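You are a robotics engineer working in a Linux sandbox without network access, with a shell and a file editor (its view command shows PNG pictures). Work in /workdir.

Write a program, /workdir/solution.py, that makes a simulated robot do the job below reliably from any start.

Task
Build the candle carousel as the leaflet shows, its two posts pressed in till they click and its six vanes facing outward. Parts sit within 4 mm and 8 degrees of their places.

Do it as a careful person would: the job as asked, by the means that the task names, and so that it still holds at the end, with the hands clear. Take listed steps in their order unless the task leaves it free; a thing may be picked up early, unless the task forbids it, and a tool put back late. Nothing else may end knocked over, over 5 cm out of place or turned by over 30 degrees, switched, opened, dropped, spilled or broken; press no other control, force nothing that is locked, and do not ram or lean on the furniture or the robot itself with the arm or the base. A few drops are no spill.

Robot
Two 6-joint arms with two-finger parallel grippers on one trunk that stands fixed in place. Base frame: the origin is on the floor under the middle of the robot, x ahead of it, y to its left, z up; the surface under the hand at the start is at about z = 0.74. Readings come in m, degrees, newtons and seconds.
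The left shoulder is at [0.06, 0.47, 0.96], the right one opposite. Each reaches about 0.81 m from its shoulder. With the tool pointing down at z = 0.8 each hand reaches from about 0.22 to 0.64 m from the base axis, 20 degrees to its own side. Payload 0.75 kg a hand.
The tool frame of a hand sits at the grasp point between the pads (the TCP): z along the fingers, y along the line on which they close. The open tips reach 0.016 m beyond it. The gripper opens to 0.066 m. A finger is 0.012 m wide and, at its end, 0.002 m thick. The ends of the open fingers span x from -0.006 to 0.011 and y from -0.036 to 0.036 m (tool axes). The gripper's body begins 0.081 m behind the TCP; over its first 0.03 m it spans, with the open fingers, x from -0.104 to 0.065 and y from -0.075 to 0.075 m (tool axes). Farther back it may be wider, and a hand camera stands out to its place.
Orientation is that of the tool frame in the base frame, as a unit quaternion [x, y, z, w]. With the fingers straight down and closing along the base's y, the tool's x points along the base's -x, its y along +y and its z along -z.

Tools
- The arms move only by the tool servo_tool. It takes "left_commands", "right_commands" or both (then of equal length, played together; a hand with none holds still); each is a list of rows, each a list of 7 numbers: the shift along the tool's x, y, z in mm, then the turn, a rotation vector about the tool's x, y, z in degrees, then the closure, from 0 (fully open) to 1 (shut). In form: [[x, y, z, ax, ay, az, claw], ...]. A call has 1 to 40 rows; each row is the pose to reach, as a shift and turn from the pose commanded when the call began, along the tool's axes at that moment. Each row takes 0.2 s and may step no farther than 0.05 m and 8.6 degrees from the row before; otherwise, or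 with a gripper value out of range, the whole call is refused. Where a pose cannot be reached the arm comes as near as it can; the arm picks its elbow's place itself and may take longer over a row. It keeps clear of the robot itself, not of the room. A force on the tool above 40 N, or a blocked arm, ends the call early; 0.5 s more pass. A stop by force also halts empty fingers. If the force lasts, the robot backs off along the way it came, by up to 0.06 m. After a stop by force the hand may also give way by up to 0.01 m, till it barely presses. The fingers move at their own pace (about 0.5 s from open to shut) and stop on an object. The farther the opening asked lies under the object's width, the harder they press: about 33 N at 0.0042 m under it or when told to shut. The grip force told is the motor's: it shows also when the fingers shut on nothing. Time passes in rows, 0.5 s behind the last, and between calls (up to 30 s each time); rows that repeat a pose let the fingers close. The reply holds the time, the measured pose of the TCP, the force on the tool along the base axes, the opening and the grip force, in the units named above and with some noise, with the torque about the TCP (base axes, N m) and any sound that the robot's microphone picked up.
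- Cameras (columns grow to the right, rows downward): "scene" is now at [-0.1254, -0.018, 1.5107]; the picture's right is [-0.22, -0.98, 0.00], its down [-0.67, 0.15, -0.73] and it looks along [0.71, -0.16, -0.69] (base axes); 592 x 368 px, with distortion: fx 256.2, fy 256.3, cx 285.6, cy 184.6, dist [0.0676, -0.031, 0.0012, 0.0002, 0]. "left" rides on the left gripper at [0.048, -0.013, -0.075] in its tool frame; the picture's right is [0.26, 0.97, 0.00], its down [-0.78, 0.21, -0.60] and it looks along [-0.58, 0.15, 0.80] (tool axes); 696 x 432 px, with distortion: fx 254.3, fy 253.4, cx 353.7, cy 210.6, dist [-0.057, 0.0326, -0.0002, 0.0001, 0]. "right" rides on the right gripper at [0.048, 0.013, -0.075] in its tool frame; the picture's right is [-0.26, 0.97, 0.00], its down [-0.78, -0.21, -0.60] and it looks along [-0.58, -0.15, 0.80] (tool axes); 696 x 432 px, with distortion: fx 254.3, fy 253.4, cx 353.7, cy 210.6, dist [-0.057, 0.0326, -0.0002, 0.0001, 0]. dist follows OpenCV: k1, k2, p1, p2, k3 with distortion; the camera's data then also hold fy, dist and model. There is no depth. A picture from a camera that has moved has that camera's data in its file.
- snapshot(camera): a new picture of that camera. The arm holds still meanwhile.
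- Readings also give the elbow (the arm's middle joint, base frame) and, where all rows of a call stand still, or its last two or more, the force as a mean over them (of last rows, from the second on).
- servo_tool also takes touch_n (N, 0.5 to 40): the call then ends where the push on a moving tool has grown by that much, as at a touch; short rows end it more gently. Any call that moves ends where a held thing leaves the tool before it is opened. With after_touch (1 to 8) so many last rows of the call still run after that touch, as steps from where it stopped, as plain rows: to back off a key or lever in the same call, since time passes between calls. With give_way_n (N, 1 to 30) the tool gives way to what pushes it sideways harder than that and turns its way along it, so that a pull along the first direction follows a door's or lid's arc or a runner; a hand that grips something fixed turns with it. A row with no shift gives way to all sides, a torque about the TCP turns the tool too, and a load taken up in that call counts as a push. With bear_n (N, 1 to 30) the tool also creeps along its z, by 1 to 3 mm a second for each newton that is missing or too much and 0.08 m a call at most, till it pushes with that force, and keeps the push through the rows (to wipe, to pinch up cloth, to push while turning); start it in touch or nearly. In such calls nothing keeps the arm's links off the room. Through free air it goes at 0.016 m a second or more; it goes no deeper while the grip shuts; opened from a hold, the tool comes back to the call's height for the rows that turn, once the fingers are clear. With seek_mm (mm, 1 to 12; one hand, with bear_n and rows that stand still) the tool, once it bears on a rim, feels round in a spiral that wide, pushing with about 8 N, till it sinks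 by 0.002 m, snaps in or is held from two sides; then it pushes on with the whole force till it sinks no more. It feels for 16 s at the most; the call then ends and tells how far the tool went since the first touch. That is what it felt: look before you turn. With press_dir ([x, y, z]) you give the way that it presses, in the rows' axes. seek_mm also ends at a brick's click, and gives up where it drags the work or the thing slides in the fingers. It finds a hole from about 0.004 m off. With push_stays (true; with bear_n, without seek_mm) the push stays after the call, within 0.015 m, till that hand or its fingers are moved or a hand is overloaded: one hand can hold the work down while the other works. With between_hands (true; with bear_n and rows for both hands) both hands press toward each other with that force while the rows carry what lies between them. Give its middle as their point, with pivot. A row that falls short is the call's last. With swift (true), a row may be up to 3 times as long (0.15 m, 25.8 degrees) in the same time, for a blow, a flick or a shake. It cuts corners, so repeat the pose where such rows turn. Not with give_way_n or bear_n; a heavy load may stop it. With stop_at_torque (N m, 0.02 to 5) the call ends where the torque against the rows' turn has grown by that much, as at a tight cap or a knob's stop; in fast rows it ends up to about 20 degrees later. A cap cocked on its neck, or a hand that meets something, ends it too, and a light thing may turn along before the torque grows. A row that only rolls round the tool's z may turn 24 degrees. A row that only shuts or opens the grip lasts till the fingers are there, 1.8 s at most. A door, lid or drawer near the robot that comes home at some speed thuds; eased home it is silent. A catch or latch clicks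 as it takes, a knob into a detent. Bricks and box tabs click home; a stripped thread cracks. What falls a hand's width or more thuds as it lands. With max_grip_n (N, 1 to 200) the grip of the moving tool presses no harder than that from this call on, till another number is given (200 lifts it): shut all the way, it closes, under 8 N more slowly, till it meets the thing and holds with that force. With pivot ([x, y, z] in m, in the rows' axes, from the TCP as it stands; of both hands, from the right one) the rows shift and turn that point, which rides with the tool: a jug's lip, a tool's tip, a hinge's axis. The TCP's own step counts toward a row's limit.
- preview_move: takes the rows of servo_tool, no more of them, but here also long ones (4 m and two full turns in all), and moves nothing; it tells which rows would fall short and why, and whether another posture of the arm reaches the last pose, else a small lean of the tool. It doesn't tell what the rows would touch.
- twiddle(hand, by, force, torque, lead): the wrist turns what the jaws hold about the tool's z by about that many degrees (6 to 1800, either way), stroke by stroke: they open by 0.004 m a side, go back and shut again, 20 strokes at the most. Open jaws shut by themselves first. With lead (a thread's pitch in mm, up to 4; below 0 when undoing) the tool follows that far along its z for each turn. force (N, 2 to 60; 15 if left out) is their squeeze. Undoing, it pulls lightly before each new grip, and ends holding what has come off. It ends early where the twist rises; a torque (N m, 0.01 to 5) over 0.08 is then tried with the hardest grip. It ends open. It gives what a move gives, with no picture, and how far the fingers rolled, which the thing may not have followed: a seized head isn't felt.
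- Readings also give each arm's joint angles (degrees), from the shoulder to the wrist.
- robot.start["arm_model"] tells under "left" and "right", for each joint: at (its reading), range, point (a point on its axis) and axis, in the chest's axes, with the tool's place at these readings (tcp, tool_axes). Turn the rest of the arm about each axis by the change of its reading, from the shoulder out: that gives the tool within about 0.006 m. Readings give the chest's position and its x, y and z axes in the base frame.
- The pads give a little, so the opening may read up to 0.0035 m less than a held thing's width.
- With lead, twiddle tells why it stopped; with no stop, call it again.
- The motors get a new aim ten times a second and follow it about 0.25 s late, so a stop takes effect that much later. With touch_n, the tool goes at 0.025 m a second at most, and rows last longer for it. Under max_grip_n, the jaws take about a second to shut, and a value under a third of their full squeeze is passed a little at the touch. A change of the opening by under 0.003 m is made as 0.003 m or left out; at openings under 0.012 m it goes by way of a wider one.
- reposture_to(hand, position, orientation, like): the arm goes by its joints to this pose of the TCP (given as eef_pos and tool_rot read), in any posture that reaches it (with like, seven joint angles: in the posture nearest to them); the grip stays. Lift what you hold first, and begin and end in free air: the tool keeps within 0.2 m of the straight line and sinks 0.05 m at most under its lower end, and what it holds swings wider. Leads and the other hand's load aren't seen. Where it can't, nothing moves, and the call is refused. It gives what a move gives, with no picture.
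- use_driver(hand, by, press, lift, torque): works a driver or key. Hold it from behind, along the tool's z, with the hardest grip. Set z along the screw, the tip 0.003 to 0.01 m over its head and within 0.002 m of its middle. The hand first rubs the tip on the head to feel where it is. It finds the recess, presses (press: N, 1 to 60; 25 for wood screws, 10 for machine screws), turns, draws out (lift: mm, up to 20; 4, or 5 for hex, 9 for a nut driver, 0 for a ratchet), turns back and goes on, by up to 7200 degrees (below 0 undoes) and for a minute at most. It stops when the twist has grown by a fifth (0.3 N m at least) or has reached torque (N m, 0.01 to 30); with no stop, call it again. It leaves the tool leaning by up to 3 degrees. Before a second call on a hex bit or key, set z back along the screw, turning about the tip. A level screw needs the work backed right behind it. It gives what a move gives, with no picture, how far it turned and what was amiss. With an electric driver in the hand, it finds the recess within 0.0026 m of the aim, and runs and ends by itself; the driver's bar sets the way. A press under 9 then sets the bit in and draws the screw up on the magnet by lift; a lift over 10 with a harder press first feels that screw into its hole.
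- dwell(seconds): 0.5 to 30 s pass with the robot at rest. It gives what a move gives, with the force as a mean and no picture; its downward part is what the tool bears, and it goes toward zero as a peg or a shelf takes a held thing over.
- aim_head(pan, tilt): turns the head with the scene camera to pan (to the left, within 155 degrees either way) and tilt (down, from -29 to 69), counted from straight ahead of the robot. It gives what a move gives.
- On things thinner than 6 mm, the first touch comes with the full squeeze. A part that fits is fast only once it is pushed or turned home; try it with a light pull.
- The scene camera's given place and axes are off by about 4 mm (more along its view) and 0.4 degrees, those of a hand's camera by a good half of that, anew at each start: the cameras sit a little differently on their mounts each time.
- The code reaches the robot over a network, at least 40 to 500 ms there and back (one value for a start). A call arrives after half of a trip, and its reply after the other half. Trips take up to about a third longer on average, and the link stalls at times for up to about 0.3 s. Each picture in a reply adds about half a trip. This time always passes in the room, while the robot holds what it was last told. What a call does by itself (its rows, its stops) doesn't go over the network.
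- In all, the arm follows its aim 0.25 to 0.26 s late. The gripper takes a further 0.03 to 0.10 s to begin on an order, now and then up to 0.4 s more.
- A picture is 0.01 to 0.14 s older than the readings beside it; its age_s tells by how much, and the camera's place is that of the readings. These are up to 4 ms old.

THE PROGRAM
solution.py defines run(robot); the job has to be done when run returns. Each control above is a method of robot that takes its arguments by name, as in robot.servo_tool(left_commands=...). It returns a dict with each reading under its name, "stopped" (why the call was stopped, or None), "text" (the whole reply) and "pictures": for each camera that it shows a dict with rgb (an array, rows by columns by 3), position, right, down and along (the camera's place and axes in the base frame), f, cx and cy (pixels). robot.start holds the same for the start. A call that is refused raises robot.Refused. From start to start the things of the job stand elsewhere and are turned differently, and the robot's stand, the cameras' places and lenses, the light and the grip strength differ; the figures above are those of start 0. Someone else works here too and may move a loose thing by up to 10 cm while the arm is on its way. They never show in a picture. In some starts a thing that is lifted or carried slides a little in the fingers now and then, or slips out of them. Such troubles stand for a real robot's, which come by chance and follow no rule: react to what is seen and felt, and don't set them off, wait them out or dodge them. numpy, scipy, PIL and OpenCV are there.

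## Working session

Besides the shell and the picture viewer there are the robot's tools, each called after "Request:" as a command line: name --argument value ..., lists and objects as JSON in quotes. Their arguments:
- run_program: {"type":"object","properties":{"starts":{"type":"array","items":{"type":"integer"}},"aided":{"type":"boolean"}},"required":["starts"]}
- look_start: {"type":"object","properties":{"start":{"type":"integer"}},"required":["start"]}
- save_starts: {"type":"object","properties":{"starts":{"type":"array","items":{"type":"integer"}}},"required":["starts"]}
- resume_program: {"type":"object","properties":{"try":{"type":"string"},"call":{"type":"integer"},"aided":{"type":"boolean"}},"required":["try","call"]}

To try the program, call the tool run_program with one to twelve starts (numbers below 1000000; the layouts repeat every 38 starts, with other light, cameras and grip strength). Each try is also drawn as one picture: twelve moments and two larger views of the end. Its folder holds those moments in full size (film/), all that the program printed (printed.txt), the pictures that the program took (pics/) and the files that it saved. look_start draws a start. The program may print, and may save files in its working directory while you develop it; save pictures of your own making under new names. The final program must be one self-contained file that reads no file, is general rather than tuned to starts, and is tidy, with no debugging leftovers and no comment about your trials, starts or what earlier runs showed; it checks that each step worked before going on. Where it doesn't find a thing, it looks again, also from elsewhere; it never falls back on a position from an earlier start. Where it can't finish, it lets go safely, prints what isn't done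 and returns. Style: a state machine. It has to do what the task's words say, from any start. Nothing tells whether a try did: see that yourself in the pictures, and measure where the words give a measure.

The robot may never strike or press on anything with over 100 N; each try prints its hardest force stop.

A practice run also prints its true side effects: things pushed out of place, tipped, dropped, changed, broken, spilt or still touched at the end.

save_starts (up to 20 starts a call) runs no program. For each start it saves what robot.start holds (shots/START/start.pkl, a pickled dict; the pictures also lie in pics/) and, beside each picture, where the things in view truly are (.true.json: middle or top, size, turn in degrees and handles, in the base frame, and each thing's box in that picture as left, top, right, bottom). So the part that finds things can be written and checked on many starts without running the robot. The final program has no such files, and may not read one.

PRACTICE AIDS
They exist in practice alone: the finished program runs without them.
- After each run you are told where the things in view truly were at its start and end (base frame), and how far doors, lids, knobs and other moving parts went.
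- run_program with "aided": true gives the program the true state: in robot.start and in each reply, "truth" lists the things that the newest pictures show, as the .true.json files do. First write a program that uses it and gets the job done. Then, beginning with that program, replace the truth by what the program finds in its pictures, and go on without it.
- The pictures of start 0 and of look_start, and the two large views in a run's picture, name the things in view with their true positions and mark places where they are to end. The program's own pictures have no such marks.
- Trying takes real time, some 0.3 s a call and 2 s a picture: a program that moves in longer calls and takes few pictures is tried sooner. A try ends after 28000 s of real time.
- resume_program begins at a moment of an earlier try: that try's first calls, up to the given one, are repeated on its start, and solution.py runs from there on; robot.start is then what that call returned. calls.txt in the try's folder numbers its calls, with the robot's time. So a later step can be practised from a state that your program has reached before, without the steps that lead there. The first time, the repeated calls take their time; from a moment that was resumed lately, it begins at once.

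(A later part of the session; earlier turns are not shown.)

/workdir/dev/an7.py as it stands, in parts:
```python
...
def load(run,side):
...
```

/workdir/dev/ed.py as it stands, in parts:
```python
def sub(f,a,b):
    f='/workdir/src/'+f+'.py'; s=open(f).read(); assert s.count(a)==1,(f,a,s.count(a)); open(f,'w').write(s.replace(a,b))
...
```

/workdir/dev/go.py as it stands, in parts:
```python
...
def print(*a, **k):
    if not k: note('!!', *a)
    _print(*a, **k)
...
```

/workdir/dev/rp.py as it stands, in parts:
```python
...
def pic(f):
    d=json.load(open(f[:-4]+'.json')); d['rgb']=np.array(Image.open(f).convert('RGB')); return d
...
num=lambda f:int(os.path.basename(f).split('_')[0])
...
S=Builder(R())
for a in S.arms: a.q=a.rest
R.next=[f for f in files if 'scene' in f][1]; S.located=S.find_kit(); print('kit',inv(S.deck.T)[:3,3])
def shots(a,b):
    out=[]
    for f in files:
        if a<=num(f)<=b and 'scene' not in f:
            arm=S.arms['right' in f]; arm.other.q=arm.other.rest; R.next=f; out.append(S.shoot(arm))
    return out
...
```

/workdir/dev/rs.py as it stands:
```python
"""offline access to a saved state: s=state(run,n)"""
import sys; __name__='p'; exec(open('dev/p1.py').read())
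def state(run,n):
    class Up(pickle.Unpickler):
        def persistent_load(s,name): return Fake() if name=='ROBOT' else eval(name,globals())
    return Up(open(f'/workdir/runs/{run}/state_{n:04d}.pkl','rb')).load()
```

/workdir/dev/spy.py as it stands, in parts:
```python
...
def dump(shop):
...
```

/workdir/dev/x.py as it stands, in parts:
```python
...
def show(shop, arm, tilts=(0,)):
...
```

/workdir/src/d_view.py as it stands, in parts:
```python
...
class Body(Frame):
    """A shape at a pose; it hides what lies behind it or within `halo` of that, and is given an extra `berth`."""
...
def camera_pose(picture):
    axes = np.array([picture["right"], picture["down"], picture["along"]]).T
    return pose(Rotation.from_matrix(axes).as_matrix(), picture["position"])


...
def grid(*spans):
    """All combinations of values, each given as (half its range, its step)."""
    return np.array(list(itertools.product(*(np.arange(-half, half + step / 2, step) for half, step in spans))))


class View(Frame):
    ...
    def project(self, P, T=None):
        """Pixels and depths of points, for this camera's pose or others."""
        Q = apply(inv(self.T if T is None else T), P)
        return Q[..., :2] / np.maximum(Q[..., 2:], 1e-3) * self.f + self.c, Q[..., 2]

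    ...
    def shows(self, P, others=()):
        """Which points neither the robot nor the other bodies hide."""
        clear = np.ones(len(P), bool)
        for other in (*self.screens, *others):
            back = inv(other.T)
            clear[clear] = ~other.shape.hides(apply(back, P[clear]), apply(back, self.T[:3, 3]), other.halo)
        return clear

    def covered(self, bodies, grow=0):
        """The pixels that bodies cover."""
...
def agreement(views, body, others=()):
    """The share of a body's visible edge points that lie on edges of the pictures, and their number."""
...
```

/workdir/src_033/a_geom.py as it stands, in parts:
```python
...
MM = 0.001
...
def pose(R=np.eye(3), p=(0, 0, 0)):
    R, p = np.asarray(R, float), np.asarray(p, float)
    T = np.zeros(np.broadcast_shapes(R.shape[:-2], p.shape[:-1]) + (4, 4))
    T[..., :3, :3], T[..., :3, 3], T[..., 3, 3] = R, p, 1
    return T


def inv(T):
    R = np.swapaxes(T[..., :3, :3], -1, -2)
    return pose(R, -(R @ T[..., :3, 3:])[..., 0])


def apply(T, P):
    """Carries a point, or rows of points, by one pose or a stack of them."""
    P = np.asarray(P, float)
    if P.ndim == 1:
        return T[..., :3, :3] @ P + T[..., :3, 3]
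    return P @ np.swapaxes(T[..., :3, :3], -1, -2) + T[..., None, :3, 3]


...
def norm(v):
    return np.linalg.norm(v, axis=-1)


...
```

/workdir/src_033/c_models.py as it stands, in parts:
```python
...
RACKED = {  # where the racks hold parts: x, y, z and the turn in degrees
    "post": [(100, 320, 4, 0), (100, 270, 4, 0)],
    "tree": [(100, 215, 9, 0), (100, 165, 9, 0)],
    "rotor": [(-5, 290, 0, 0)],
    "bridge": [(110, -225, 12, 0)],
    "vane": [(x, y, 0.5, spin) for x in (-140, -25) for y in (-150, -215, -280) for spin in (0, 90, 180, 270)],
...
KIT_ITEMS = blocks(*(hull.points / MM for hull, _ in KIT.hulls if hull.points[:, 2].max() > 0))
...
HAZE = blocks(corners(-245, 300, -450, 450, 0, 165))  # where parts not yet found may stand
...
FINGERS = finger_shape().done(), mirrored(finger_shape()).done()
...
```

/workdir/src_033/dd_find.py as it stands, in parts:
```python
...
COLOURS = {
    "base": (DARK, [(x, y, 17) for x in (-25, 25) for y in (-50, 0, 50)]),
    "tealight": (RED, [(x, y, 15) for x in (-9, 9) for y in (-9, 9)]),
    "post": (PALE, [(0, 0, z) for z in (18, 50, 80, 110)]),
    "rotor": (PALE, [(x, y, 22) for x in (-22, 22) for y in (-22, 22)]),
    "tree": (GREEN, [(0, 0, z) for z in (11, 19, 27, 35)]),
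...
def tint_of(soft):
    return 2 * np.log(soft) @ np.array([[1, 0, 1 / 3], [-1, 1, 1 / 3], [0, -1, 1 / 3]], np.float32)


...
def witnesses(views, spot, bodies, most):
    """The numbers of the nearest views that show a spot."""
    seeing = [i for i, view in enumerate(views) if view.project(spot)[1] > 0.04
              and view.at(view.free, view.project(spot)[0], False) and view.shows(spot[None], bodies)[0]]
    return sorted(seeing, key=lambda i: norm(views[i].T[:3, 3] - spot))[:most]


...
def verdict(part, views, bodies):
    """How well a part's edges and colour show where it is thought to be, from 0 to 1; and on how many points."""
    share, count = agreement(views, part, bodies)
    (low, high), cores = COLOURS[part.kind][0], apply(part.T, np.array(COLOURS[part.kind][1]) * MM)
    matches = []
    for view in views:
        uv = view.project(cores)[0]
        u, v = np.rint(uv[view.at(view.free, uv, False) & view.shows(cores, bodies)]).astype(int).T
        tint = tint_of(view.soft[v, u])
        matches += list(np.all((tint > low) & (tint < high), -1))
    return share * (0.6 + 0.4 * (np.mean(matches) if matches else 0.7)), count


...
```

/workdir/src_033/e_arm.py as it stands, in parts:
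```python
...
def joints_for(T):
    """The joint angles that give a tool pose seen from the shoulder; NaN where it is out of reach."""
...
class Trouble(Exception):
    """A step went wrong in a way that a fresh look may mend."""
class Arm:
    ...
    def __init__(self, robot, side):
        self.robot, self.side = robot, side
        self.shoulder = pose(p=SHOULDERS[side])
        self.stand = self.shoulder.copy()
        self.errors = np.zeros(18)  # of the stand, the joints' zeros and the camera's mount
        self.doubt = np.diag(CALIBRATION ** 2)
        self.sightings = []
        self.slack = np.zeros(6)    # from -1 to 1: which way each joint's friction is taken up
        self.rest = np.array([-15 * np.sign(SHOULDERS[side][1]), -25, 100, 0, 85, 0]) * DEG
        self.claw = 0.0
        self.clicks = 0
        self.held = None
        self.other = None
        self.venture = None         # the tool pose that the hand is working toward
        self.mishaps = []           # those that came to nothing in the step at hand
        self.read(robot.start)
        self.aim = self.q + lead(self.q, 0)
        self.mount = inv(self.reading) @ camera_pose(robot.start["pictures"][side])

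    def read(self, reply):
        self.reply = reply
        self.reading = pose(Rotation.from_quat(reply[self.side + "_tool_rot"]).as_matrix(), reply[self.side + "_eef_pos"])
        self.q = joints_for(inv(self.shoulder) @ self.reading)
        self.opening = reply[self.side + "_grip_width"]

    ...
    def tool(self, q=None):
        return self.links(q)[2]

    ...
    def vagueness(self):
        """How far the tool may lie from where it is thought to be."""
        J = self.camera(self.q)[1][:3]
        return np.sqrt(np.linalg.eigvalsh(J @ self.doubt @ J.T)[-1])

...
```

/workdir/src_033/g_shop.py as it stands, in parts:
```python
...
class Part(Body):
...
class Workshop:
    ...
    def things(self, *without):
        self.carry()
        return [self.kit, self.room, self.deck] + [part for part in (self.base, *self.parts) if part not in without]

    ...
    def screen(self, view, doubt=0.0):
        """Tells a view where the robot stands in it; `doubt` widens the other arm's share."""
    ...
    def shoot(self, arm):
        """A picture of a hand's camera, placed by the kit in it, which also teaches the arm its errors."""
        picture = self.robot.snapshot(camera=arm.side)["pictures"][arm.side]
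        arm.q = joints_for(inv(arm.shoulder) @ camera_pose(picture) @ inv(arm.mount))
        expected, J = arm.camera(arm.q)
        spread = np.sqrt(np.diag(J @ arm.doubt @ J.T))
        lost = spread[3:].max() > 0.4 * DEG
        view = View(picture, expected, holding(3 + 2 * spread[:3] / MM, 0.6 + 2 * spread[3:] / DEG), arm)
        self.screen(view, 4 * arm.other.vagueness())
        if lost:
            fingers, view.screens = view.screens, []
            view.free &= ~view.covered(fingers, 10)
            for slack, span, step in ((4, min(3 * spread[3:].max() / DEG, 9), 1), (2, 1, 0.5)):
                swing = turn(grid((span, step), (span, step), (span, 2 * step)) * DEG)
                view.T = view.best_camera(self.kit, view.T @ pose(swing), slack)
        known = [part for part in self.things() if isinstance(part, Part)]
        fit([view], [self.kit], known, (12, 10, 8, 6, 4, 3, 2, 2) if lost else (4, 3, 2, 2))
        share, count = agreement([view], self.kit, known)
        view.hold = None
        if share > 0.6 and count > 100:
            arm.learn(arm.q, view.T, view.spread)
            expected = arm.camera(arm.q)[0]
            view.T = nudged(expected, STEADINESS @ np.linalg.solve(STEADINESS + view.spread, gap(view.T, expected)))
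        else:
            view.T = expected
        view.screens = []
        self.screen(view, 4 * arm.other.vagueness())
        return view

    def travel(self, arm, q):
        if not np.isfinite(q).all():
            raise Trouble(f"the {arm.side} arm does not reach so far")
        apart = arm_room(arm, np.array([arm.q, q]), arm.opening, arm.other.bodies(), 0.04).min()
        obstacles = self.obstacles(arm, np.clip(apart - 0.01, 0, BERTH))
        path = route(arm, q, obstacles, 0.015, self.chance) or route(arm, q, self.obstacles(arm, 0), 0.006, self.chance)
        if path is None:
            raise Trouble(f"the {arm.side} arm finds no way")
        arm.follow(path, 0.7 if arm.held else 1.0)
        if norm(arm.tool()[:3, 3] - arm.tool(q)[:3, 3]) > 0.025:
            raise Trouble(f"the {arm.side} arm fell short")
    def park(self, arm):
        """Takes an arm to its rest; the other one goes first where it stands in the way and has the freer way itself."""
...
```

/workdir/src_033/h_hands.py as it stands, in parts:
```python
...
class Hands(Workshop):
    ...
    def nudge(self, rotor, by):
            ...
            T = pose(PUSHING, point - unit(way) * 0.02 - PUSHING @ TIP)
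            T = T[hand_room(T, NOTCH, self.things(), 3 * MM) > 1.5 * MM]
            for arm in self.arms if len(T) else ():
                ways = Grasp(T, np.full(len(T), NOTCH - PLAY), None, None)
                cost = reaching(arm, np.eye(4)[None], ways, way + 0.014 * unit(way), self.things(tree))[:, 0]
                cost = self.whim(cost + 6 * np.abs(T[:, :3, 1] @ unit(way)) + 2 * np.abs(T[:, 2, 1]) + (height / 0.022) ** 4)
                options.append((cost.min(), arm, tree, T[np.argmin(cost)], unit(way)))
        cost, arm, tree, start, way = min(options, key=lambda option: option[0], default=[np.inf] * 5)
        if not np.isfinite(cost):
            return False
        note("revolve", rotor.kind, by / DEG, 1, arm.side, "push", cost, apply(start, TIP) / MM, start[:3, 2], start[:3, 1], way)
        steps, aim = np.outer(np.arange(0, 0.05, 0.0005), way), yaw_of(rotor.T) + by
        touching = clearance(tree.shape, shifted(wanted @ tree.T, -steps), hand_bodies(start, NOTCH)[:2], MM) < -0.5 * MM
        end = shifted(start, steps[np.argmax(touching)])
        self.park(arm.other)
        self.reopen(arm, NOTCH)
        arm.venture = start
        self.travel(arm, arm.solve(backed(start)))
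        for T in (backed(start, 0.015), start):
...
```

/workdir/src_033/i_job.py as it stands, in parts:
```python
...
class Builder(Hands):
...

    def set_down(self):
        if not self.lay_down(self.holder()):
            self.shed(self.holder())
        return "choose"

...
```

```bash
cd /workdir; export OMP_NUM_THREADS=1; sed -n 1,111p src/dd_find.py; sed -n 1,62p src/d_view.py; grep -n -A22 "^def agreement" src/d_view.py
```

```text
# ----------------------------------------------------------------------------- finding parts

UNSEEN = 0.3   # the edge strength counted where a picture shows nothing
BORDER = 64
SIGHTS = unit(np.random.default_rng(0).normal(size=(250, 3)))
PALE, DARK = ((-0.14, -0.1, 4.6), (0.22, 0.5, 6)), ((0.12, 0.1, 3.8), (0.55, 1.2, 5.45))
RED, GREEN = ((0.25, -0.2, 4), (2, 0.22, 6)), ((-0.9, 0.35, 3.8), (-0.2, 1.4, 6))
# For each kind: its colour as ranges of log(r/g), log(g/b) and log(brightness), and points that show it.
COLOURS = {
    "base": (DARK, [(x, y, 17) for x in (-25, 25) for y in (-50, 0, 50)]),
    "tealight": (RED, [(x, y, 15) for x in (-9, 9) for y in (-9, 9)]),
    "post": (PALE, [(0, 0, z) for z in (18, 50, 80, 110)]),
    "rotor": (PALE, [(x, y, 22) for x in (-22, 22) for y in (-22, 22)]),
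    "tree": (GREEN, [(0, 0, z) for z in (11, 19, 27, 35)]),
    "bridge": (DARK, [(0, y, 4) for y in (-55, -20, 20, 55)]),
    "hub": (DARK, [(x, y, 10) for x in (-18, 18) for y in (-18, 18)]),
    "vane": (PALE, [(0, 0, 22), (22, 0, 26), (42, 0, 26), (58, 0, 26)]),
}


def attitudes(kind):
    """The ways a loose part may stand, lie or lean."""
    if kind in ("vane", "bridge"):
        ways = itertools.product(range(0, 360, 9), (-18, -6, 6, 18, 30), range(0, 360, 20)) if kind == "vane" else \
            itertools.product(range(0, 180, 4), (-30, -15, 0, 15, 30, 90), (-10, -5, 0, 5, 10))
        return euler("ZYX", *np.array(list(ways)).T * DEG)
    tilts = dict(tealight=(0, 15, 30, 90), hub=(0, 12, 24, 150, 180), rotor=(0, 10, 20, 27, 35, 100, 108),
                 post=(0, 76, 83, 90), tree=(0, 25, 90, 105, 120))[kind]
    step = 5 * MM / SHAPES[kind].radius
    return np.vstack([euler("ZY", np.linspace(0, 2 * np.pi, 1 + int(2 * np.pi * np.sin(tilt) / step), False), tilt)
                      for tilt in np.array(tilts) * DEG])


@functools.cache
def sketches(kind):
    """A few edge points, with their tangents, that show from each of SIGHTS."""
    shape, found = SHAPES[kind], []
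    for sight in SIGHTS:
        eye = shape.middle + 0.3 * sight
        P, tangent, weight, out = shape.outline(eye)
        keep = (weight > 0) & (norm(out) > 0) & (np.abs(tangent @ sight) < 0.9) & ~shape.hides(P, eye)
        keep = np.flatnonzero(keep)
        chosen = [keep[0]]
        while len(chosen) < 32:
            chosen.append(keep[norm(np.cross(P[keep, None] - P[chosen], sight)).min(1).argmax()])
        found.append([P[chosen], tangent[chosen]])
    return np.array(found)


def tint_of(soft):
    return 2 * np.log(soft) @ np.array([[1, 0, 1 / 3], [-1, 1, 1 / 3], [0, -1, 1 / 3]], np.float32)


class Evidence:
    """What one picture says for one kind of part: its edge strengths and where its colour shows."""

    def __init__(self, view, kind, known, slack, covers=()):
        self.view, self.kind = view, kind
        (low, high), self.cores = COLOURS[kind][0], np.array(COLOURS[kind][1]) * MM
        tint = tint_of(view.soft)
        colour = cv2.GaussianBlur(np.all((tint > low) & (tint < high), 2).astype(np.float32), (0, 0), slack)
        layers = np.concatenate([view.strength(slack), [colour * 255]]).astype(np.uint8)
        for body in known:
            P, tangent = view.edges_of(body)[1:3]
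            ends = np.rint([view.project(P + side * tangent * body.shape.step * MM / 2)[0] for side in (-1, 1)])
            lines, direction = np.swapaxes(ends, 0, 1).astype(np.int32), direction_bin(view.normals(P, tangent)[1])
            for k, layer in enumerate(layers[:BINS]):
                explained = np.full(layer.shape, 255, np.uint8)
                cv2.polylines(explained, lines[(direction - k + 1) % BINS < 3], False, UNSEEN * 255, 2 * slack + 3)
                np.minimum(layer, explained, layer)
        layers[:, ~view.free | view.covered([*view.screens, Body(LEAFLET, np.eye(4))]) | view.covered(covers, 6)] = UNSEEN * 255
        self.layers = np.pad(layers, ((0, 0), (BORDER, BORDER), (BORDER, BORDER)), constant_values=UNSEEN * 255)

    def colour(self, P):
        return self.view.at(self.layers[BINS, BORDER:, BORDER:], self.view.project(P)[0], UNSEEN * 255) / 255

    def marks(self, T):
        """How well the holes in a part's top show at each pose; from 0 to 1."""
        edges = SHAPES[self.kind].edges
        P, tangent = np.hsplit(edges[np.sum(edges[:, 6:9] * edges[:, 9:12], 1) > 0.99, :6], 2)
        uv, normal = self.view.normals(apply(T, P), tangent @ np.swapaxes(T[:, :3, :3], 1, 2))[:2]
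        u, v = np.moveaxis(np.rint(np.clip(uv, -1, self.view.size)).astype(int) + BORDER, -1, 0)
        return self.layers[direction_bin(normal), v, u].mean(1) / 255

    def score(self, T, shifts=np.zeros((1, 3))):
        """How well each pose (rows), moved by each small shift (columns), fits; from 0 to 1."""
        view, middle = self.view, SHAPES[self.kind].middle
        sight = np.argmax((apply(inv(T), view.T[:3, 3]) - middle) @ SIGHTS.T, 1)
        P, tangent = np.moveaxis(sketches(self.kind)[sight], 1, 0)
        uv, normal = view.normals(apply(T, P), tangent @ np.swapaxes(T[:, :3, :3], 1, 2))[:2]
        layer = np.c_[direction_bin(normal), np.full((len(T), len(self.cores)), BINS)]
        uv = np.clip(np.hstack([uv, view.project(apply(T, self.cores))[0]]), -BORDER / 2, view.size + BORDER / 2 - 2)
        centre = apply(T, middle).mean(0)
        moves = np.clip(view.project(centre + shifts)[0] - view.project(centre)[0], -BORDER / 2, BORDER / 2)
        height, width = self.layers.shape[1:]
        places = (np.rint(uv + BORDER) @ [1, width] + layer * height * width).astype(np.int32)
        values = self.layers.ravel()[places.T[..., None] + (np.rint(moves) @ [1, width]).astype(np.int32)]
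        edges, colour = values[:P.shape[1]].sum(0, np.uint16), values[P.shape[1]:].sum(0, np.uint16)
        return (0.7 * edges / P.shape[1] + 0.3 * colour / len(self.cores)) / 255


def floors(spot, radius, bodies):
    """The heights on which something near a spot may rest."""
    around = spot + grid((1, 0.5), (1, 0.5), (0, 1)) * radius
    tops = np.full(len(around), -MAT_THICK * MM)
    for body in bodies:
        P = apply(inv(body.T), around)[:, :2]
        for _, _, low, high in body.shape.solids:
            if (high - low)[:2].min() > 0.02 > (high - low)[2]:
                below = np.all((P > low[:2]) & (P < high[:2]), 1)
                tops[below] = np.maximum(tops[below], body.T[2, 3] + high[2])
# ----------------------------------------------------------------------------- pictures

BINS = 8


class Frame:
    """A pose that a fit may change, held to `prior` by the 6 x 6 matrix `hold`; None fixes it."""

    def __init__(self, T, hold=None):
        self.T, self.prior, self.hold = T.copy(), T.copy(), hold


class Body(Frame):
    """A shape at a pose; it hides what lies behind it or within `halo` of that, and is given an extra `berth`."""

    def __init__(self, shape, T, hold=None, halo=-0.3 * MM, berth=0.0):
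        super().__init__(T, hold)
        self.shape, self.halo, self.berth = shape, halo, berth


def holding(shift, spin, R=np.eye(3), lever=(0, 0, 0)):
    """The hold for a pose known to `shift` mm, at `lever` from its origin, and to `spin` degrees.

    Each is one number, or three along the axes of R.
    """
    spread = np.r_[np.ones(3) * shift * MM, np.ones(3) * spin * DEG]
    hold = np.kron(np.eye(2), R.T)
    hold[:3, 3:] = R.T @ np.cross(np.eye(3), lever).T
    return hold / spread[:, None]


def camera_pose(picture):
    axes = np.array([picture["right"], picture["down"], picture["along"]]).T
    return pose(Rotation.from_matrix(axes).as_matrix(), picture["position"])


def direction_bin(normal):
    return np.rint(np.arctan2(normal[..., 1], normal[..., 0]) * BINS / np.pi).astype(int) % BINS


def grid(*spans):
    """All combinations of values, each given as (half its range, its step)."""
    return np.array(list(itertools.product(*(np.arange(-half, half + step / 2, step) for half, step in spans))))


class View(Frame):
    """A picture freed of its distortion, with the camera's pose and the strength of its edges."""

    def __init__(self, picture, T=None, hold=None, arm=None):
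        super().__init__(camera_pose(picture) if T is None else T, hold)
        self.arm = arm
        self.f = np.array([picture["f"], picture.get("fy", picture["f"])])
        self.c = np.array([picture["cx"], picture["cy"]])
        K = np.array([[self.f[0], 0, self.c[0]], [0, self.f[1], self.c[1]], [0, 0, 1]])
        self.size = np.array(picture["rgb"].shape[1::-1])
        u, v = cv2.initUndistortRectifyMap(K, np.array(picture.get("dist", np.zeros(5)), float), None, K,
                                           tuple(self.size), cv2.CV_32FC1)
        self.rgb = cv2.remap(np.ascontiguousarray(picture["rgb"]), u, v, cv2.INTER_CUBIC, None, cv2.BORDER_REPLICATE)
        self.free = (u > 2) & (v > 2) & (u < self.size[0] - 3) & (v < self.size[1] - 3)
        self.soft = cv2.GaussianBlur(np.sqrt(self.rgb.astype(np.float32) + 10), (0, 0), 0.8)
        self.screens = []  # the robot's own parts as they stood

203:def agreement(views, body, others=()):
204-    """The share of a body's visible edge points that lie on edges of the pictures, and their number."""
205-    hits = count = 0.0
206-    for view in views:
207-        _, P, tangent, weight = view.edges_of(body, others)
208-        if len(P):
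209-            uv, normal, depth, _ = view.normals(P, tangent)
210-            offset, sure = view.find_edges(uv, normal, 2)
211-            hits += np.sum(weight * sure * (np.abs(offset) < 1 + 0.2 * MM * view.f[0] / depth))
212-            count += weight.sum()
213-    return hits / max(count, 1), count
214-
215-
```

```bash
cd /workdir; export OMP_NUM_THREADS=1; cat > /tmp/t.py <<'EOF'
import sys; sys.argv=['x','034_start66','66']
exec(open('dev/rp.py').read())
views=shots(1,79); bodies=[b for b in S.things() if b is not S.room]
for at in RACKED['post']:
    p=Part('post',pose(p=np.array(at[:3])*MM)); cores=apply(p.T,np.array(COLOURS['post'][1])*MM)
    for i in witnesses(views,apply(p.T,p.shape.middle+Z*.012),[],6):
        v=views[i]; uv=v.project(cores)[0]; u,w=np.rint(uv[v.at(v.free,uv,False)&v.shows(cores,bodies)]).astype(int).T
        print(i,v.arm.side,'%.2f'%norm(v.T[:3,3]-p.T[:3,3]),'share %.2f %d'%agreement([v],p,bodies),np.median(tint_of(v.soft[w,u]),0),tint_of(v.soft[w,u]).std(0),v.rgb[w,u].mean(0).round())
print(COLOURS['post'][0])
EOF
timeout 300 python /tmp/t.py 2>&1 | cut -c1-170
```

```text
kit [ 0.48 -0.06  0.75]
19 left 0.34 share 0.62 121 [0.31 0.3  5.2 ] [0.01 0.02 0.14] [228. 165. 120.]
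6 left 0.35 share 0.60 44 [0.34 0.34 4.96] [0.02 0.03 0.09] [194. 136.  96.]
3 left 0.36 share 0.67 89 [0.31 0.32 5.09] [0.01 0.02 0.12] [208. 151. 106.]
21 left 0.38 share 0.73 121 [0.26 0.3  5.28] [0.07 0.04 0.13] [240. 183. 134.]
7 left 0.39 share 0.65 121 [0.38 0.39 4.91] [0.01 0.03 0.08] [190. 127.  82.]
0 left 0.41 share 0.76 117 [0.14 0.29 5.39] [0.07 0.05 0.07] [255. 224. 170.]
3 left 0.35 share 0.39 46 [0.27 0.27 5.3 ] [0.03 0.01 0.05] [249. 190. 142.]
6 left 0.36 share 0.65 120 [0.37 0.41 4.74] [0.01 0.03 0.04] [157. 104.  65.]
21 left 0.37 share 0.81 120 [0.22 0.27 5.34] [0.06 0.04 0.1 ] [247. 195. 147.]
0 left 0.40 share 0.73 120 [0.15 0.29 5.38] [0.07 0.04 0.07] [253. 218. 165.]
7 left 0.43 share 0.60 119 [0.37 0.41 4.85] [0.01 0.03 0.06] [177. 120.  77.]
1 left 0.51 share 0.83 119 [0.3  0.3  5.24] [0.03 0.02 0.06] [244. 181. 132.]
((-0.14, -0.1, 4.6), (0.22, 0.5, 6))
```

```bash
cd /workdir; export OMP_NUM_THREADS=1; sed -n 1,17p src/c_models.py; grep -n -A26 "^def kit_shape\|^KIT_ITEMS\|^KIT =" src/c_models.py | sed -n 1,60p | cut -c1-170; sed -n 62,135p src/d_view.py; grep -n "tint_of\|\.soft\|\.rgb" src/*
```

```text
# ----------------------------------------------------------------------------- the kit
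# The world frame lies on the mat under the middle of the base, x toward the leaflet. Sizes in mm.

MAT_HEIGHT = 0.749
MAT = (-200, 359, -350, 350)
MAT_THICK = 9
BASE_TOP = 17
RECESSES = [(x, y) for x in (58.15, -58.15) for y in (40.7, -40.7)]
POST_HOLES = [(0, 72), (0, -72)]
TREE_HOLES = [(29, 0), (-29, 0)]
DISC_TOP = 25.6
VANE_RING = 33
HUB_TOP = 15.2
BLADE = turn(X, 27.8 * DEG)
BLADE_HEIGHT = 26


114:KIT_ITEMS = blocks(*(hull.points / MM for hull, _ in KIT.hulls if hull.points[:, 2].max() > 0))
115-LEAFLET = blocks(corners(157, 340, -212, 212, 0) + corners(307, 340, -212, 212, 265))
116-ROOM = blocks(corners(-245, 500, -900, 900, -60, -MAT_THICK), corners(-100, 500, -900, -440, -MAT_THICK, 60),
117-              LEAFLET.corners / MM)           # the table, whatever lies beside the mat, and the leaflet's stand
118-HAZE = blocks(corners(-245, 300, -450, 450, 0, 165))  # where parts not yet found may stand
119-SHAPES = {
120-    "base": base_shape().done(),
121-    "tealight": turned_shape(3, (18.9, 0), (19, 15.7)).done(),
122-    "post": post_shape().done(),
123-    "rotor": rotor_shape().done(),
124-    "tree": tree_shape().done(),
125-    "bridge": bridge_shape().done(),
126-    "hub": hub_shape().done(),
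127-    "vane": vane_shape().done(),
128-}
129-
130-
131-# ----------------------------------------------------------------------------- the robot's shape
132-
133-def finger_shape():
134-    """The finger on the tool's +y side, shut."""
135-    cuts = [corners(-3.5, 7.5, 0.2, 2, 16), corners(-10.5, 10.5, 1.4, 9.5, 0), corners(-25.5, 16.5, 4, 26, -35),
136-            corners(-29, 25, 4.5, 29, -42) + corners(-32, 26, 5, 30, -52) + corners(-28, 21, 5.5, 30, -58),
137-            corners(-25, 19, 6, 30, -80)]
138-    s = Shape(0)
139-    for s.step, piece in ((2.5, cuts[0] + cuts[1]), (5, cuts[1] + cuts[2]), (10, cuts[2] + cuts[3]),
140-                          (14, corners(-25, 19, 5.5, 30, -58) + cuts[4])):

    def project(self, P, T=None):
        """Pixels and depths of points, for this camera's pose or others."""
        Q = apply(inv(self.T if T is None else T), P)
        return Q[..., :2] / np.maximum(Q[..., 2:], 1e-3) * self.f + self.c, Q[..., 2]

    def rays(self, uv):
        xy = (np.asarray(uv, float) - self.c) / self.f
        return unit(np.concatenate([xy, np.ones_like(xy[..., :1])], -1)) @ self.T[:3, :3].T

    def at(self, layer, uv, outside=0):
        u, v = np.rint(uv[..., 0]).astype(int), np.rint(uv[..., 1]).astype(int)
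        inside = (u >= 0) & (v >= 0) & (u < self.size[0]) & (v < self.size[1])
        return np.where(inside, layer[v * inside, u * inside], outside)

    def strength(self, slack):
        """For each of BINS directions, how sure (to 255) an edge across it lies within `slack` pixels."""
        gx, gy = (cv2.Sobel(self.soft, cv2.CV_32F, *d, scale=1 / 8) for d in ((1, 0), (0, 1)))
        xx, yy, xy = (cv2.GaussianBlur((a * b).mean(2), (0, 0), 0.7) for a, b in ((gx, gx), (gy, gy), (gx, gy)))
        size = np.sqrt(np.hypot(xx - yy, 2 * xy))
        floor = 0.03 + 2.5 * np.median(size[self.free])
        sure = 255 * size ** 2 / (size ** 2 + floor ** 2) * size / (cv2.dilate(size, np.ones((5, 5))) + 1e-6)
        twice = np.arctan2(2 * xy, xx - yy)
        layers = ((sure * np.maximum(np.cos(twice - 2 * np.pi * k / BINS), 0) ** 2).astype(np.uint8) for k in range(BINS))
        disc = cv2.getStructuringElement(cv2.MORPH_ELLIPSE, (2 * slack + 1,) * 2)
        return np.array([cv2.GaussianBlur(cv2.dilate(layer, disc), (0, 0), 0.6 * slack) for layer in layers])

    def best_camera(self, body, cameras, slack):
        """The one among camera poses under which a body's edges best meet the picture's."""
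        P, tangent, weight = (values[::2] for values in self.edges_of(body)[1:])
        layers, direction = self.strength(slack), direction_bin(self.normals(P, tangent)[1])
        layers[:, ~self.free] = 64
        layers = np.pad(layers, ((0, 0), (1, 1), (1, 1)), constant_values=64)
        scores = []
        for some in np.array_split(cameras, 1 + len(cameras) // 500):
            u, v = np.moveaxis(np.clip(np.rint(self.project(P, some)[0]), -1, self.size).astype(int) + 1, -1, 0)
            scores.append(layers[direction, v, u] @ weight)
        return cameras[np.argmax(np.concatenate(scores))]

    def normals(self, P, tangent, T=None):
        uv, depth = self.project(P, T)
        along = self.project(P + tangent * 1e-4, T)[0] - uv
        return uv, unit(along[..., ::-1] * [1, -1]), depth, norm(along) * depth / (1e-4 * self.f[0])

    def edges_of(self, body, others=()):
        """The body's edge points that show here: their numbers, places, tangents and weights."""
        P, tangent, weight, _ = body.shape.outline(apply(inv(body.T), self.T[:3, 3]))
        P, tangent = apply(body.T, P), tangent @ body.T[:3, :3].T
        uv, _, depth, spread = self.normals(P, tangent)
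        keep = np.flatnonzero((weight > 0) & (depth > 0.02) & (spread > 0.25) & self.at(self.free, uv, False))
        keep = keep[self.shows(P[keep], [body] + [other for other in others if other is not body])]
        return keep, P[keep], tangent[keep], weight[keep]

    def shows(self, P, others=()):
        """Which points neither the robot nor the other bodies hide."""
        clear = np.ones(len(P), bool)
        for other in (*self.screens, *others):
            back = inv(other.T)
            clear[clear] = ~other.shape.hides(apply(back, P[clear]), apply(back, self.T[:3, 3]), other.halo)
        return clear

    def covered(self, bodies, grow=0):
        """The pixels that bodies cover."""
        mask = np.zeros(self.free.shape, np.uint8)
        for body in bodies:
            for hull, _ in body.shape.hulls:
                Q = apply(inv(self.T) @ body.T, hull.points)
                front, behind = Q[Q[:, 2] > 0.005], Q[Q[:, 2] <= 0.005]
                if len(front):
                    cut = front[:, None] + (behind - front[:, None]) * ((front[:, None, 2:] - 0.005)
                                                                        / (front[:, None, 2:] - behind[:, 2:]))
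                    Q = np.vstack([front, cut.reshape(-1, 3)])
                    cv2.fillConvexPoly(mask, cv2.convexHull((Q[:, :2] / Q[:, 2:] * self.f + self.c).astype(np.int32)), 1)
        return cv2.dilate(mask, np.ones((2 * grow + 1,) * 2)) > 0
src/d_view.py:58:        self.rgb = cv2.remap(np.ascontiguousarray(picture["rgb"]), u, v, cv2.INTER_CUBIC, None, cv2.BORDER_REPLICATE)
src/d_view.py:60:        self.soft = cv2.GaussianBlur(np.sqrt(self.rgb.astype(np.float32) + 10), (0, 0), 0.8)
src/d_view.py:79:        gx, gy = (cv2.Sobel(self.soft, cv2.CV_32F, *d, scale=1 / 8) for d in ((1, 0), (0, 1)))
src/d_view.py:143:        profile = sum(cv2.remap(self.soft, (line + k * side).astype(np.float32), None, cv2.INTER_LINEAR, None,
src/dd_find.py:50:def tint_of(soft):
src/dd_find.py:60:        tint = tint_of(view.soft)
src/dd_find.py:168:        tint = tint_of(view.soft[v, u])
```

```bash
cd /workdir; export OMP_NUM_THREADS=1; cat > dev/wb.py <<'EOF'
"""wb.py RUN: tints of known surfaces in a run's first hand pictures; keeps the views' poses"""
import sys; run_=sys.argv[1]; n_=int(run_.split('start')[1]); sys.argv=['x',run_,str(66 if n_==66 else n_%38)]
exec(open('dev/rp.py').read().replace("print('kit',inv(S.deck.T)[:3,3])","pass"))
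hand=[f for f in files if 'scene' not in f and num(f)>0][:18]
views=shots(1,num(hand[-1]))
def samples(v,P,bodies=()):
    uv,d=v.project(P); ok=v.at(v.free,uv,False)&(d>.02)&v.shows(P,bodies); u,w=np.rint(uv[ok]).astype(int).T
    return np.c_[tint_of(v.soft[w,u]),v.rgb[w,u].max(1)]
mat=grid((.18,.02),(.33,.02),(0,1))+Z*.001
base=grid((.03,.01),(.06,.01),(0,1))+Z*.0175
post=np.array([(100,y,z) for y in (320,270) for z in range(25,115,10)])*MM
tree=np.array([(100,y,z) for y in (215,165) for z in (20,24,28,32,36)])*MM
bridge=np.array([(110,-225+y,21.5) for y in (-55,-45,-30,-20,20,30,45,55)])*MM
out=[]
for v in views:
    T=v.arm.tool(joints_for(inv(v.arm.shoulder)@camera_pose(pic(hand[len(out)]))@inv(v.arm.mount)))
    fing=v.covered([b for b in v.screens if b.shape in FINGERS][:2] if v.arm.side=='left' else [b for b in v.screens if b.shape in FINGERS][-2:])
    fing=cv2.erode(fing.astype(np.uint8),np.ones((25,25)))>0
    out.append(dict(side=v.arm.side,T=v.T,file=hand[len(out)],mat=samples(v,mat,[Body(KIT_ITEMS,np.eye(4))]),base=samples(v,base),post=samples(v,post),tree=samples(v,tree),bridge=samples(v,bridge),fing=np.median(tint_of(v.soft[fing&v.free]),0)))
pickle.dump(out,open(f'/tmp/wb_{run_}.pkl','wb'))
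EOF
time (ls runs | grep "^03[1-4]_" | timeout 570 xargs -P2 -n1 python dev/wb.py 2>&1 | tail -5 | cut -c1-200); ls /tmp/wb_* | wc -l
```

```text
  ret = um.true_divide(
numpy/_core/fromnumeric.py:3860: RuntimeWarning: Mean of empty slice.
  return _methods._mean(a, axis=axis, dtype=dtype,
numpy/_core/_methods.py:136: RuntimeWarning: invalid value encountered in divide
  ret = um.true_divide(
40
real	1m54.834s
user	3m32.824s
sys	0m10.656s
```

```bash
cd /workdir; cat > dev/wb2.py <<'EOF'
import glob,pickle,numpy as np,warnings; warnings.simplefilter('ignore')
np.set_printoptions(precision=2,suppress=True,linewidth=200)
rows=[];names=[]
for f in sorted(glob.glob('/tmp/wb_*.pkl')):
    o=pickle.load(open(f,'rb'))
    for side in('left','right'):
        v=[d for d in o if d['side']==side]
        def med(k):
            a=np.vstack([d[k] for d in v]); a=a[a[:,3]<250]
            return np.median(a[:,:3],0) if len(a)>10 else np.full(3,np.nan)
        pv=np.array([np.median(d['mat'][:,:2],0) for d in v if len(d['mat'])>30])
        rows.append(np.r_[med('mat'),med('base'),med('post'),np.median([d['fing'] for d in v],0),med('tree'),med('bridge'),pv.std(0)]); names.append(f[8:-4]+side[0])
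R=np.array(rows)
for k,n in enumerate('mat base post fing tree bridge'.split()): print(n,'median',np.nanmedian(R[:,3*k:3*k+3],0),'sd',np.nanstd(R[:,3*k:3*k+3],0),'min',np.nanmin(R[:,3*k:3*k+3],0),'max',np.nanmax(R[:,3*k:3*k+3],0))
print('mat per-view sd',np.nanmedian(R[:,18:],0))
for tn,t in(('post',6),('tree',12),('bridge',15)):
  for n,k in(('mat',0),('base',3),('fing',9)):
    for c in(0,1):
        ok=np.isfinite(R[:,t+c]+R[:,k+c]); p=np.polyfit(R[ok,k+c],R[ok,t+c],1); print(tn,'by',n,'ch',c,'slope %.2f resid %.3f unit-slope resid %.3f of %.3f'%(p[0],np.std(R[ok,t+c]-np.polyval(p,R[ok,k+c])),np.std(R[ok,t+c]-R[ok,k+c]),R[ok,t+c].std()),end=' | ')
    print()
for i in np.argsort(-np.nan_to_num(R[:,6]))[:8]: print(names[i],R[i,:12])
EOF
python dev/wb2.py | cut -c1-210
```

```text
mat median [-0.31  0.12  5.06] sd [0.03 0.03 0.08] min [-0.36  0.06  4.88] max [-0.1   0.22  5.24]
base median [0.3  0.29 5.08] sd [0.05 0.05 0.11] min [0.18 0.17 4.82] max [0.49 0.35 5.32]
post median [0.12 0.23 5.16] sd [0.04 0.03 0.08] min [0.03 0.17 4.96] max [0.33 0.35 5.33]
fing median [nan nan nan] sd [nan nan nan] min [nan nan nan] max [nan nan nan]
tree median [-0.49  0.64  4.84] sd [0.04 0.05 0.09] min [-0.56  0.55  4.63] max [-0.28  0.76  5.08]
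bridge median [0.29 0.28 5.02] sd [0.04 0.03 0.11] min [0.2  0.19 4.81] max [0.48 0.36 5.26]
mat per-view sd [0.01 0.  ]
post by mat ch 0 slope 1.08 resid 0.013 unit-slope resid 0.013 of 0.040 | post by mat ch 1 slope 1.02 resid 0.018 unit-slope resid 0.018 of 0.033 | 
post by base ch 0 slope 0.36 resid 0.036 unit-slope resid 0.048 of 0.040 | post by base ch 1 slope 0.08 resid 0.033 unit-slope resid 0.059 of 0.033 | 
Traceback (most recent call last):
  File "/workdir/dev/wb2.py", line 19, in <module>
    ok=np.isfinite(R[:,t+c]+R[:,k+c]); p=np.polyfit(R[ok,k+c],R[ok,t+c],1); print(tn,'by',n,'ch',c,'slope %.2f resid %.3f unit-slope resid %.3f of %.3f'%(p[0],np.std(R[ok,t+c]-np.polyval(p,R[ok,k+c])),np.std(R[ok,t+c]-R[ok,k+c]),R[ok,t+c].std()),end=' | ')
                                         ~~~~~~~~~~^^^^^^^^^^^^^^^^^^^^^^^
    raise TypeError("expected non-empty vector for x")
TypeError: expected non-empty vector for x
```

```bash
cd /workdir; export OMP_NUM_THREADS=1; python - <<'EOF'
exec(open('/workdir/dev/ed.py').read())
sub('d_view','''        self.screens = []  # the robot's own parts as they stood
''','''        self.gains = np.zeros(3)  # the logarithms of the colours' factors that undo the camera's cast
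        self.screens = []         # the robot's own parts as they stood
''')
sub('d_view','''    def strength(self, slack):''','''    def pixels(self, P, others):
        """The rows and columns of those points that show."""
        uv = self.project(P)[0]
        return tuple(np.rint(uv[self.at(self.free, uv, False) & self.shows(P, others)]).astype(int).T[::-1])

    def tint(self, pixels=...):
        """Colours as log(r/g), log(g/b) and log(brightness), without the cast; what is overexposed stays white."""
        levels = np.minimum(2 * np.log(self.soft[pixels]) + self.gains, np.log(265) + self.gains.min())
        return levels @ np.array([[1, 0, 1 / 3], [-1, 1, 1 / 3], [0, -1, 1 / 3]])

    def strength(self, slack):''')
sub('dd_find','''def tint_of(soft):
    return 2 * np.log(soft) @ np.array([[1, 0, 1 / 3], [-1, 1, 1 / 3], [0, -1, 1 / 3]], np.float32)


''','')
sub('dd_find','tint = tint_of(view.soft)\n','tint = view.tint()\n')
sub('dd_find','''        uv = view.project(cores)[0]
        u, v = np.rint(uv[view.at(view.free, uv, False) & view.shows(cores, bodies)]).astype(int).T
        tint = tint_of(view.soft[v, u])
''','''        tint = view.tint(view.pixels(cores, bodies))
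''')
sub('dd_find','''# For each kind: its colour''','''MAT_TINT = (-0.31, 0.12)
# For each kind: its colour''')
sub('e_arm','''        self.sightings = []
''','''        self.sightings = []
        self.gains = []             # that gave the mat its true colour, in each picture that showed it
''')
sub('g_shop','''        view.screens = []
        self.screen(view, 4 * arm.other.vagueness())
        return view
''','''        view.screens = []
        self.screen(view, 4 * arm.other.vagueness())
        self.balance(view, known)
        return view

    def balance(self, view, known):
        """Takes a hand camera's colour cast out of its picture, by the colour that the mat has had in it so far."""
        tint = view.tint(view.pixels(grid((0.18, 0.03), (0.33, 0.03), (0, 1)) + Z * MM, [Body(KIT_ITEMS, np.eye(4)), *known]))
        if len(tint) > 30:
            red, green = np.median(tint[:, :2], 0) - MAT_TINT
            view.arm.gains.append(np.array([-red, 0, green]) - (green - red) / 3)
        if view.arm.gains:
            view.gains = np.median(view.arm.gains, 0)
''')
sub('i_job','''        if not np.isfinite(cost):
            raise Trouble(f"no hand reaches a {self.kind}")
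''','''        if not np.isfinite(cost):
            return "forget"
''')
sub('i_job','''    def set_down(self):''','''    def forget(self):
        """Gives up what is known of the loose parts, which may have been seen wrongly, so as to look for them afresh."""
        for arm in self.arms:
            self.park(arm)
        self.parts, self.unknown = [part for part in self.parts if part.seat], [Body(HAZE, np.eye(4))]
        raise Trouble(f"no hand reaches a {self.kind}")

    def set_down(self):''')
EOF
sed -n 117,170p src/g_shop.py; timeout 500 python dev/rp.py 034_start66 66 55 79 2>&1 | cut -c1-170 | head -50
```

```text
    def travel(self, arm, q):
        if not np.isfinite(q).all():
            raise Trouble(f"the {arm.side} arm does not reach so far")
        apart = arm_room(arm, np.array([arm.q, q]), arm.opening, arm.other.bodies(), 0.04).min()
        obstacles = self.obstacles(arm, np.clip(apart - 0.01, 0, BERTH))
        path = route(arm, q, obstacles, 0.015, self.chance) or route(arm, q, self.obstacles(arm, 0), 0.006, self.chance)
        if path is None:
            raise Trouble(f"the {arm.side} arm finds no way")
        arm.follow(path, 0.7 if arm.held else 1.0)
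        if norm(arm.tool()[:3, 3] - arm.tool(q)[:3, 3]) > 0.025:
            raise Trouble(f"the {arm.side} arm fell short")

    def park(self, arm):
        """Takes an arm to its rest; the other one goes first where it stands in the way and has the freer way itself."""
        if np.abs(arm.q - arm.rest).max() > 10 * DEG:
            own, other = (arm_room(each, np.linspace(each.q, each.rest, 16), each.opening, each.other.bodies(), 0.02).min()
                          for each in (arm, arm.other))
            if own < min(other - 0.01, 0):
                self.travel(arm.other, arm.other.rest)
            self.travel(arm, arm.rest)

    def whim(self, cost):
        return cost + 0.4 * min(self.setbacks, 4) * self.chance.random(np.shape(cost))

    def in_sight(self, arm, q, points):
        """For each posture, which points would lie in the picture of the hand's camera, and not behind its fingers."""
        blank = View(self.robot.start["pictures"][arm.side], arm.lens())
        blank.free &= ~blank.covered(hand_bodies(np.eye(4), arm.opening)[:2], 15)
        uv, depth = blank.project(points, arm.tool(q) @ arm.lens())
        return blank.at(blank.free, uv, False) & (depth > 0.05)

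    def vantage(self, arm, marks, unlike, more=()):
        """The posture from which the arm's camera sees some points well, or None.

        `unlike` lists places that it should look crosswise to, each with how much that matters.
        """
        point = marks.mean(0)
        T = facing(point, (0.05, 0.08, 0.12, 0.18, 0.25), (5, 20, 35, 50))
        q = arm.solve(T)
        q, eye = (values[np.isfinite(q).all(1)] for values in (q, apply(T, arm.lens()[:3, 3])))
        cost = 0.4 * strain(q) + 8 * norm(eye - point) + 0.1 * norm(q - arm.q)
        cost = self.whim(cost + sum(weight * (unit(eye - point) @ unit(place - point)) ** 2 for place, weight in unlike))
        few, obstacles = np.argsort(cost)[:1000], self.obstacles(arm) + list(more)
        few = few[arm_room(arm, q[few], arm.opening, obstacles, 0.03, arm.held) > 0.025][:150]
        best, least = None, np.inf
        for i, hidden in zip(few, ~self.in_sight(arm, q[few], marks) if len(few) else ()):
            if cost[i] + 6 * hidden.mean() < least:
                for body in obstacles:
                    if body is not arm.other.held:
                        local = apply(inv(body.T), marks)
                        outside = body.shape.distance(local, MM) > 0
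                        hidden |= outside & body.shape.hides(local, apply(inv(body.T), eye[i]), body.halo)
                if cost[i] + 6 * hidden.mean() < least:
                    best, least = q[i], cost[i] + 6 * hidden.mean()
kit [ 0.48 -0.06  0.75]
18 views
      judge post 0.68 [100.3  320.17   3.77] [ 0. -0.  1.]
      judge post 0.69 [101.08 269.61   3.74] [-0.  0.  1.]
    admit post 0.69 [101.08 269.61   3.74] [-0.  0.  1.]
    admit post 0.68 [100.3  320.17   3.77] [ 0. -0.  1.]
    admit tree 0.77 [100.59 165.14   9.1 ] [-0.01  0.    1.  ]
    admit tree 0.72 [100.8  215.03   9.31] [-0.02 -0.    1.  ]
    admit bridge 0.85 [ 110.14 -225.23   12.08] [-0.02 -0.    1.  ]
    admit vane 0.88 [ -25.53 -280.54    1.69] [0.03 0.02 1.  ]
    admit tealight 0.88 [-149.78   95.27   -0.55] [-0.02  0.02  1.  ]
    admit tealight 0.86 [-128.16  162.55   -0.05] [-0.    0.01  1.  ]
    admit tealight 0.76 [-144.97  351.32   -0.22] [-0.01  0.51  0.86]
    admit rotor 0.74 [-40.15 349.52  -0.28] [ 0. -0.  1.]
    admit hub 0.81 [ 15.04 175.     0.08] [0.   0.01 1.  ]
    admit vane 0.88 [-107.17 -296.62    3.85] [ 0.52 -0.45  0.73]
    admit vane 0.84 [-140.3  -102.75    6.64] [-0.97 -0.23  0.01]
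    admit vane 0.78 [-103.75 -172.65    7.06] [-0.07  1.    0.01]
    admit vane 0.65 [ -33.79 -332.39    4.49] [ 0.77 -0.63  0.1 ]
    admit vane 0.62 [ 193.57 -238.86    6.9 ] [ 1.   -0.07  0.01]
False 117s
      judge tealight 0.76 [-149.88   95.27   -0.49] [-0.01  0.03  1.  ]
      judge tealight 0.72 [-127.89  162.09   -0.34] [-0.02  0.03  1.  ]
False
```

```bash
cd /workdir; export OMP_NUM_THREADS=1; python -c "
import json; d=json.load(open('shots/66/pics/000_scene.true.json')); print(type(d), str(d)[:420])"; cat > dev/wb3.py <<'EOF'
import sys; run_=sys.argv[1]; n_=int(run_.split('start')[1]); sys.argv=['x',run_,str(66 if n_==66 else n_%38)]
exec(open('dev/rp.py').read().replace("print('kit',inv(S.deck.T)[:3,3])","pass"))
hand=[f for f in files if 'scene' not in f and num(f)>0][:18]
views=shots(1,num(hand[-1]))
d=json.load(open(f'shots/{sys.argv[2]}/pics/000_scene.true.json')); d=d if isinstance(d,list) else next(v for v in d.values() if isinstance(v,list))
out=[]
for t in d:
    if 'tealight' in t['name'] and abs(t['middle'][2]-.757)<.0006:
        c=apply(S.deck.T,np.array(t['middle'])); c[2]=0; P=c+np.array(COLOURS['tealight'][1])*MM*[.7,.7,1]
        for i in witnesses(views,c+Z*.02,[],4):
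            px=views[i].pixels(P,[])
            if len(px[0]): out.append((run_,len(out),tuple((c[:2]/MM).round()),np.median(views[i].tint(px),0),np.median(views[i].rgb[px],0)))
base=[np.median(v.tint(px),0) for v in views if len((px:=v.pixels(grid((.03,.01),(.06,.01),(0,1))+Z*.0175,[]))[0])>20]
pickle.dump((out,base),open(f'/tmp/w3_{run_}.pkl','wb'))
EOF
ls runs | grep "^03[1-4]_" | timeout 570 xargs -P2 -n1 python dev/wb3.py 2>&1 | tail -3 | cut -c1-200; python - <<'EOF'
import glob,pickle,numpy as np,collections
np.set_printoptions(precision=2,suppress=True,linewidth=200)
A=[pickle.load(open(f,'rb')) for f in glob.glob('/tmp/w3_*.pkl')]
o=[r for a in A for r in a[0]]; T=np.array([r[3] for r in o]); B=np.array([b for a in A for b in a[1]])
print(len(T)); print('tealight pct\n',np.percentile(T,[1,3,10,25,50,75,90,99],axis=0).T); print('base\n',np.percentile(B,[1,10,50,90,99],axis=0).T)
for lo in(.25,.2,.15,.1):
  for hi in (.22,.17):
    g=collections.defaultdict(list)
    for r in o: g[r[0],r[2]].append(r[3][0]>lo and -.2<r[3][1]<hi)
    m=np.array([np.mean(v) for v in g.values()]); print(lo,hi,len(m),'share of views %.3f'%m.mean(),'tealights under half',(m<.5).sum(),'under 3/4',(m<.75).sum(),'| base matching %.2f'%np.mean((B[:,0]>lo)&(B[:,1]<hi)))
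for r in o:
    if r[0].endswith('66') and r[2][1]>240: print(r[2:],)
EOF
```

```text
<class 'dict'> {'time_s': 0.0, 'things': [{'name': 'red tealight', 'centre': [0.33, 0.037, 0.757], 'size': [0.038, 0.038, 0.016], 'yaw': 24.0, 'tilt': 0, 'foot_top_z': [0.749, 0.765], 'box': [236, 176, 248, 189]}, {'name': 'red tealight', 'centre': [0.352, 0.104, 0.757], 'size': [0.038, 0.038, 0.016], 'yaw': 74.0, 'tilt': 0, 'foot_top_z': [0.749, 0.765], 'box': [214, 173, 227, 186]}, {'name': 'red tealight', 'centre': [0.408, 0.2, 
    if 'tealight' in t['name'] and abs(t['middle'][2]-.757)<.0006:
                                       ~^^^^^^^^^^
KeyError: 'middle'
0Traceback (most recent call last):
  File "<stdin>", line 5, in <module>
    return _quantile_unchecked(
        a, q, axis, out, overwrite_input, method, keepdims, weights)
    return _ureduce(a,
                    func=_quantile_ureduce_func,
    ...<5 lines>...
                    overwrite_input=overwrite_input,
                    method=method)
    r = func(a, **kwargs)
    result = _quantile(arr,
                       quantiles=q,
    ...<2 lines>...
                       out=out,
                       weights=wgt)
    slices_having_nans = np.isnan(arr[-1, ...])
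                                  ~~~^^^^^^^^^
IndexError: index -1 is out of bounds for axis 0 with size 0
```

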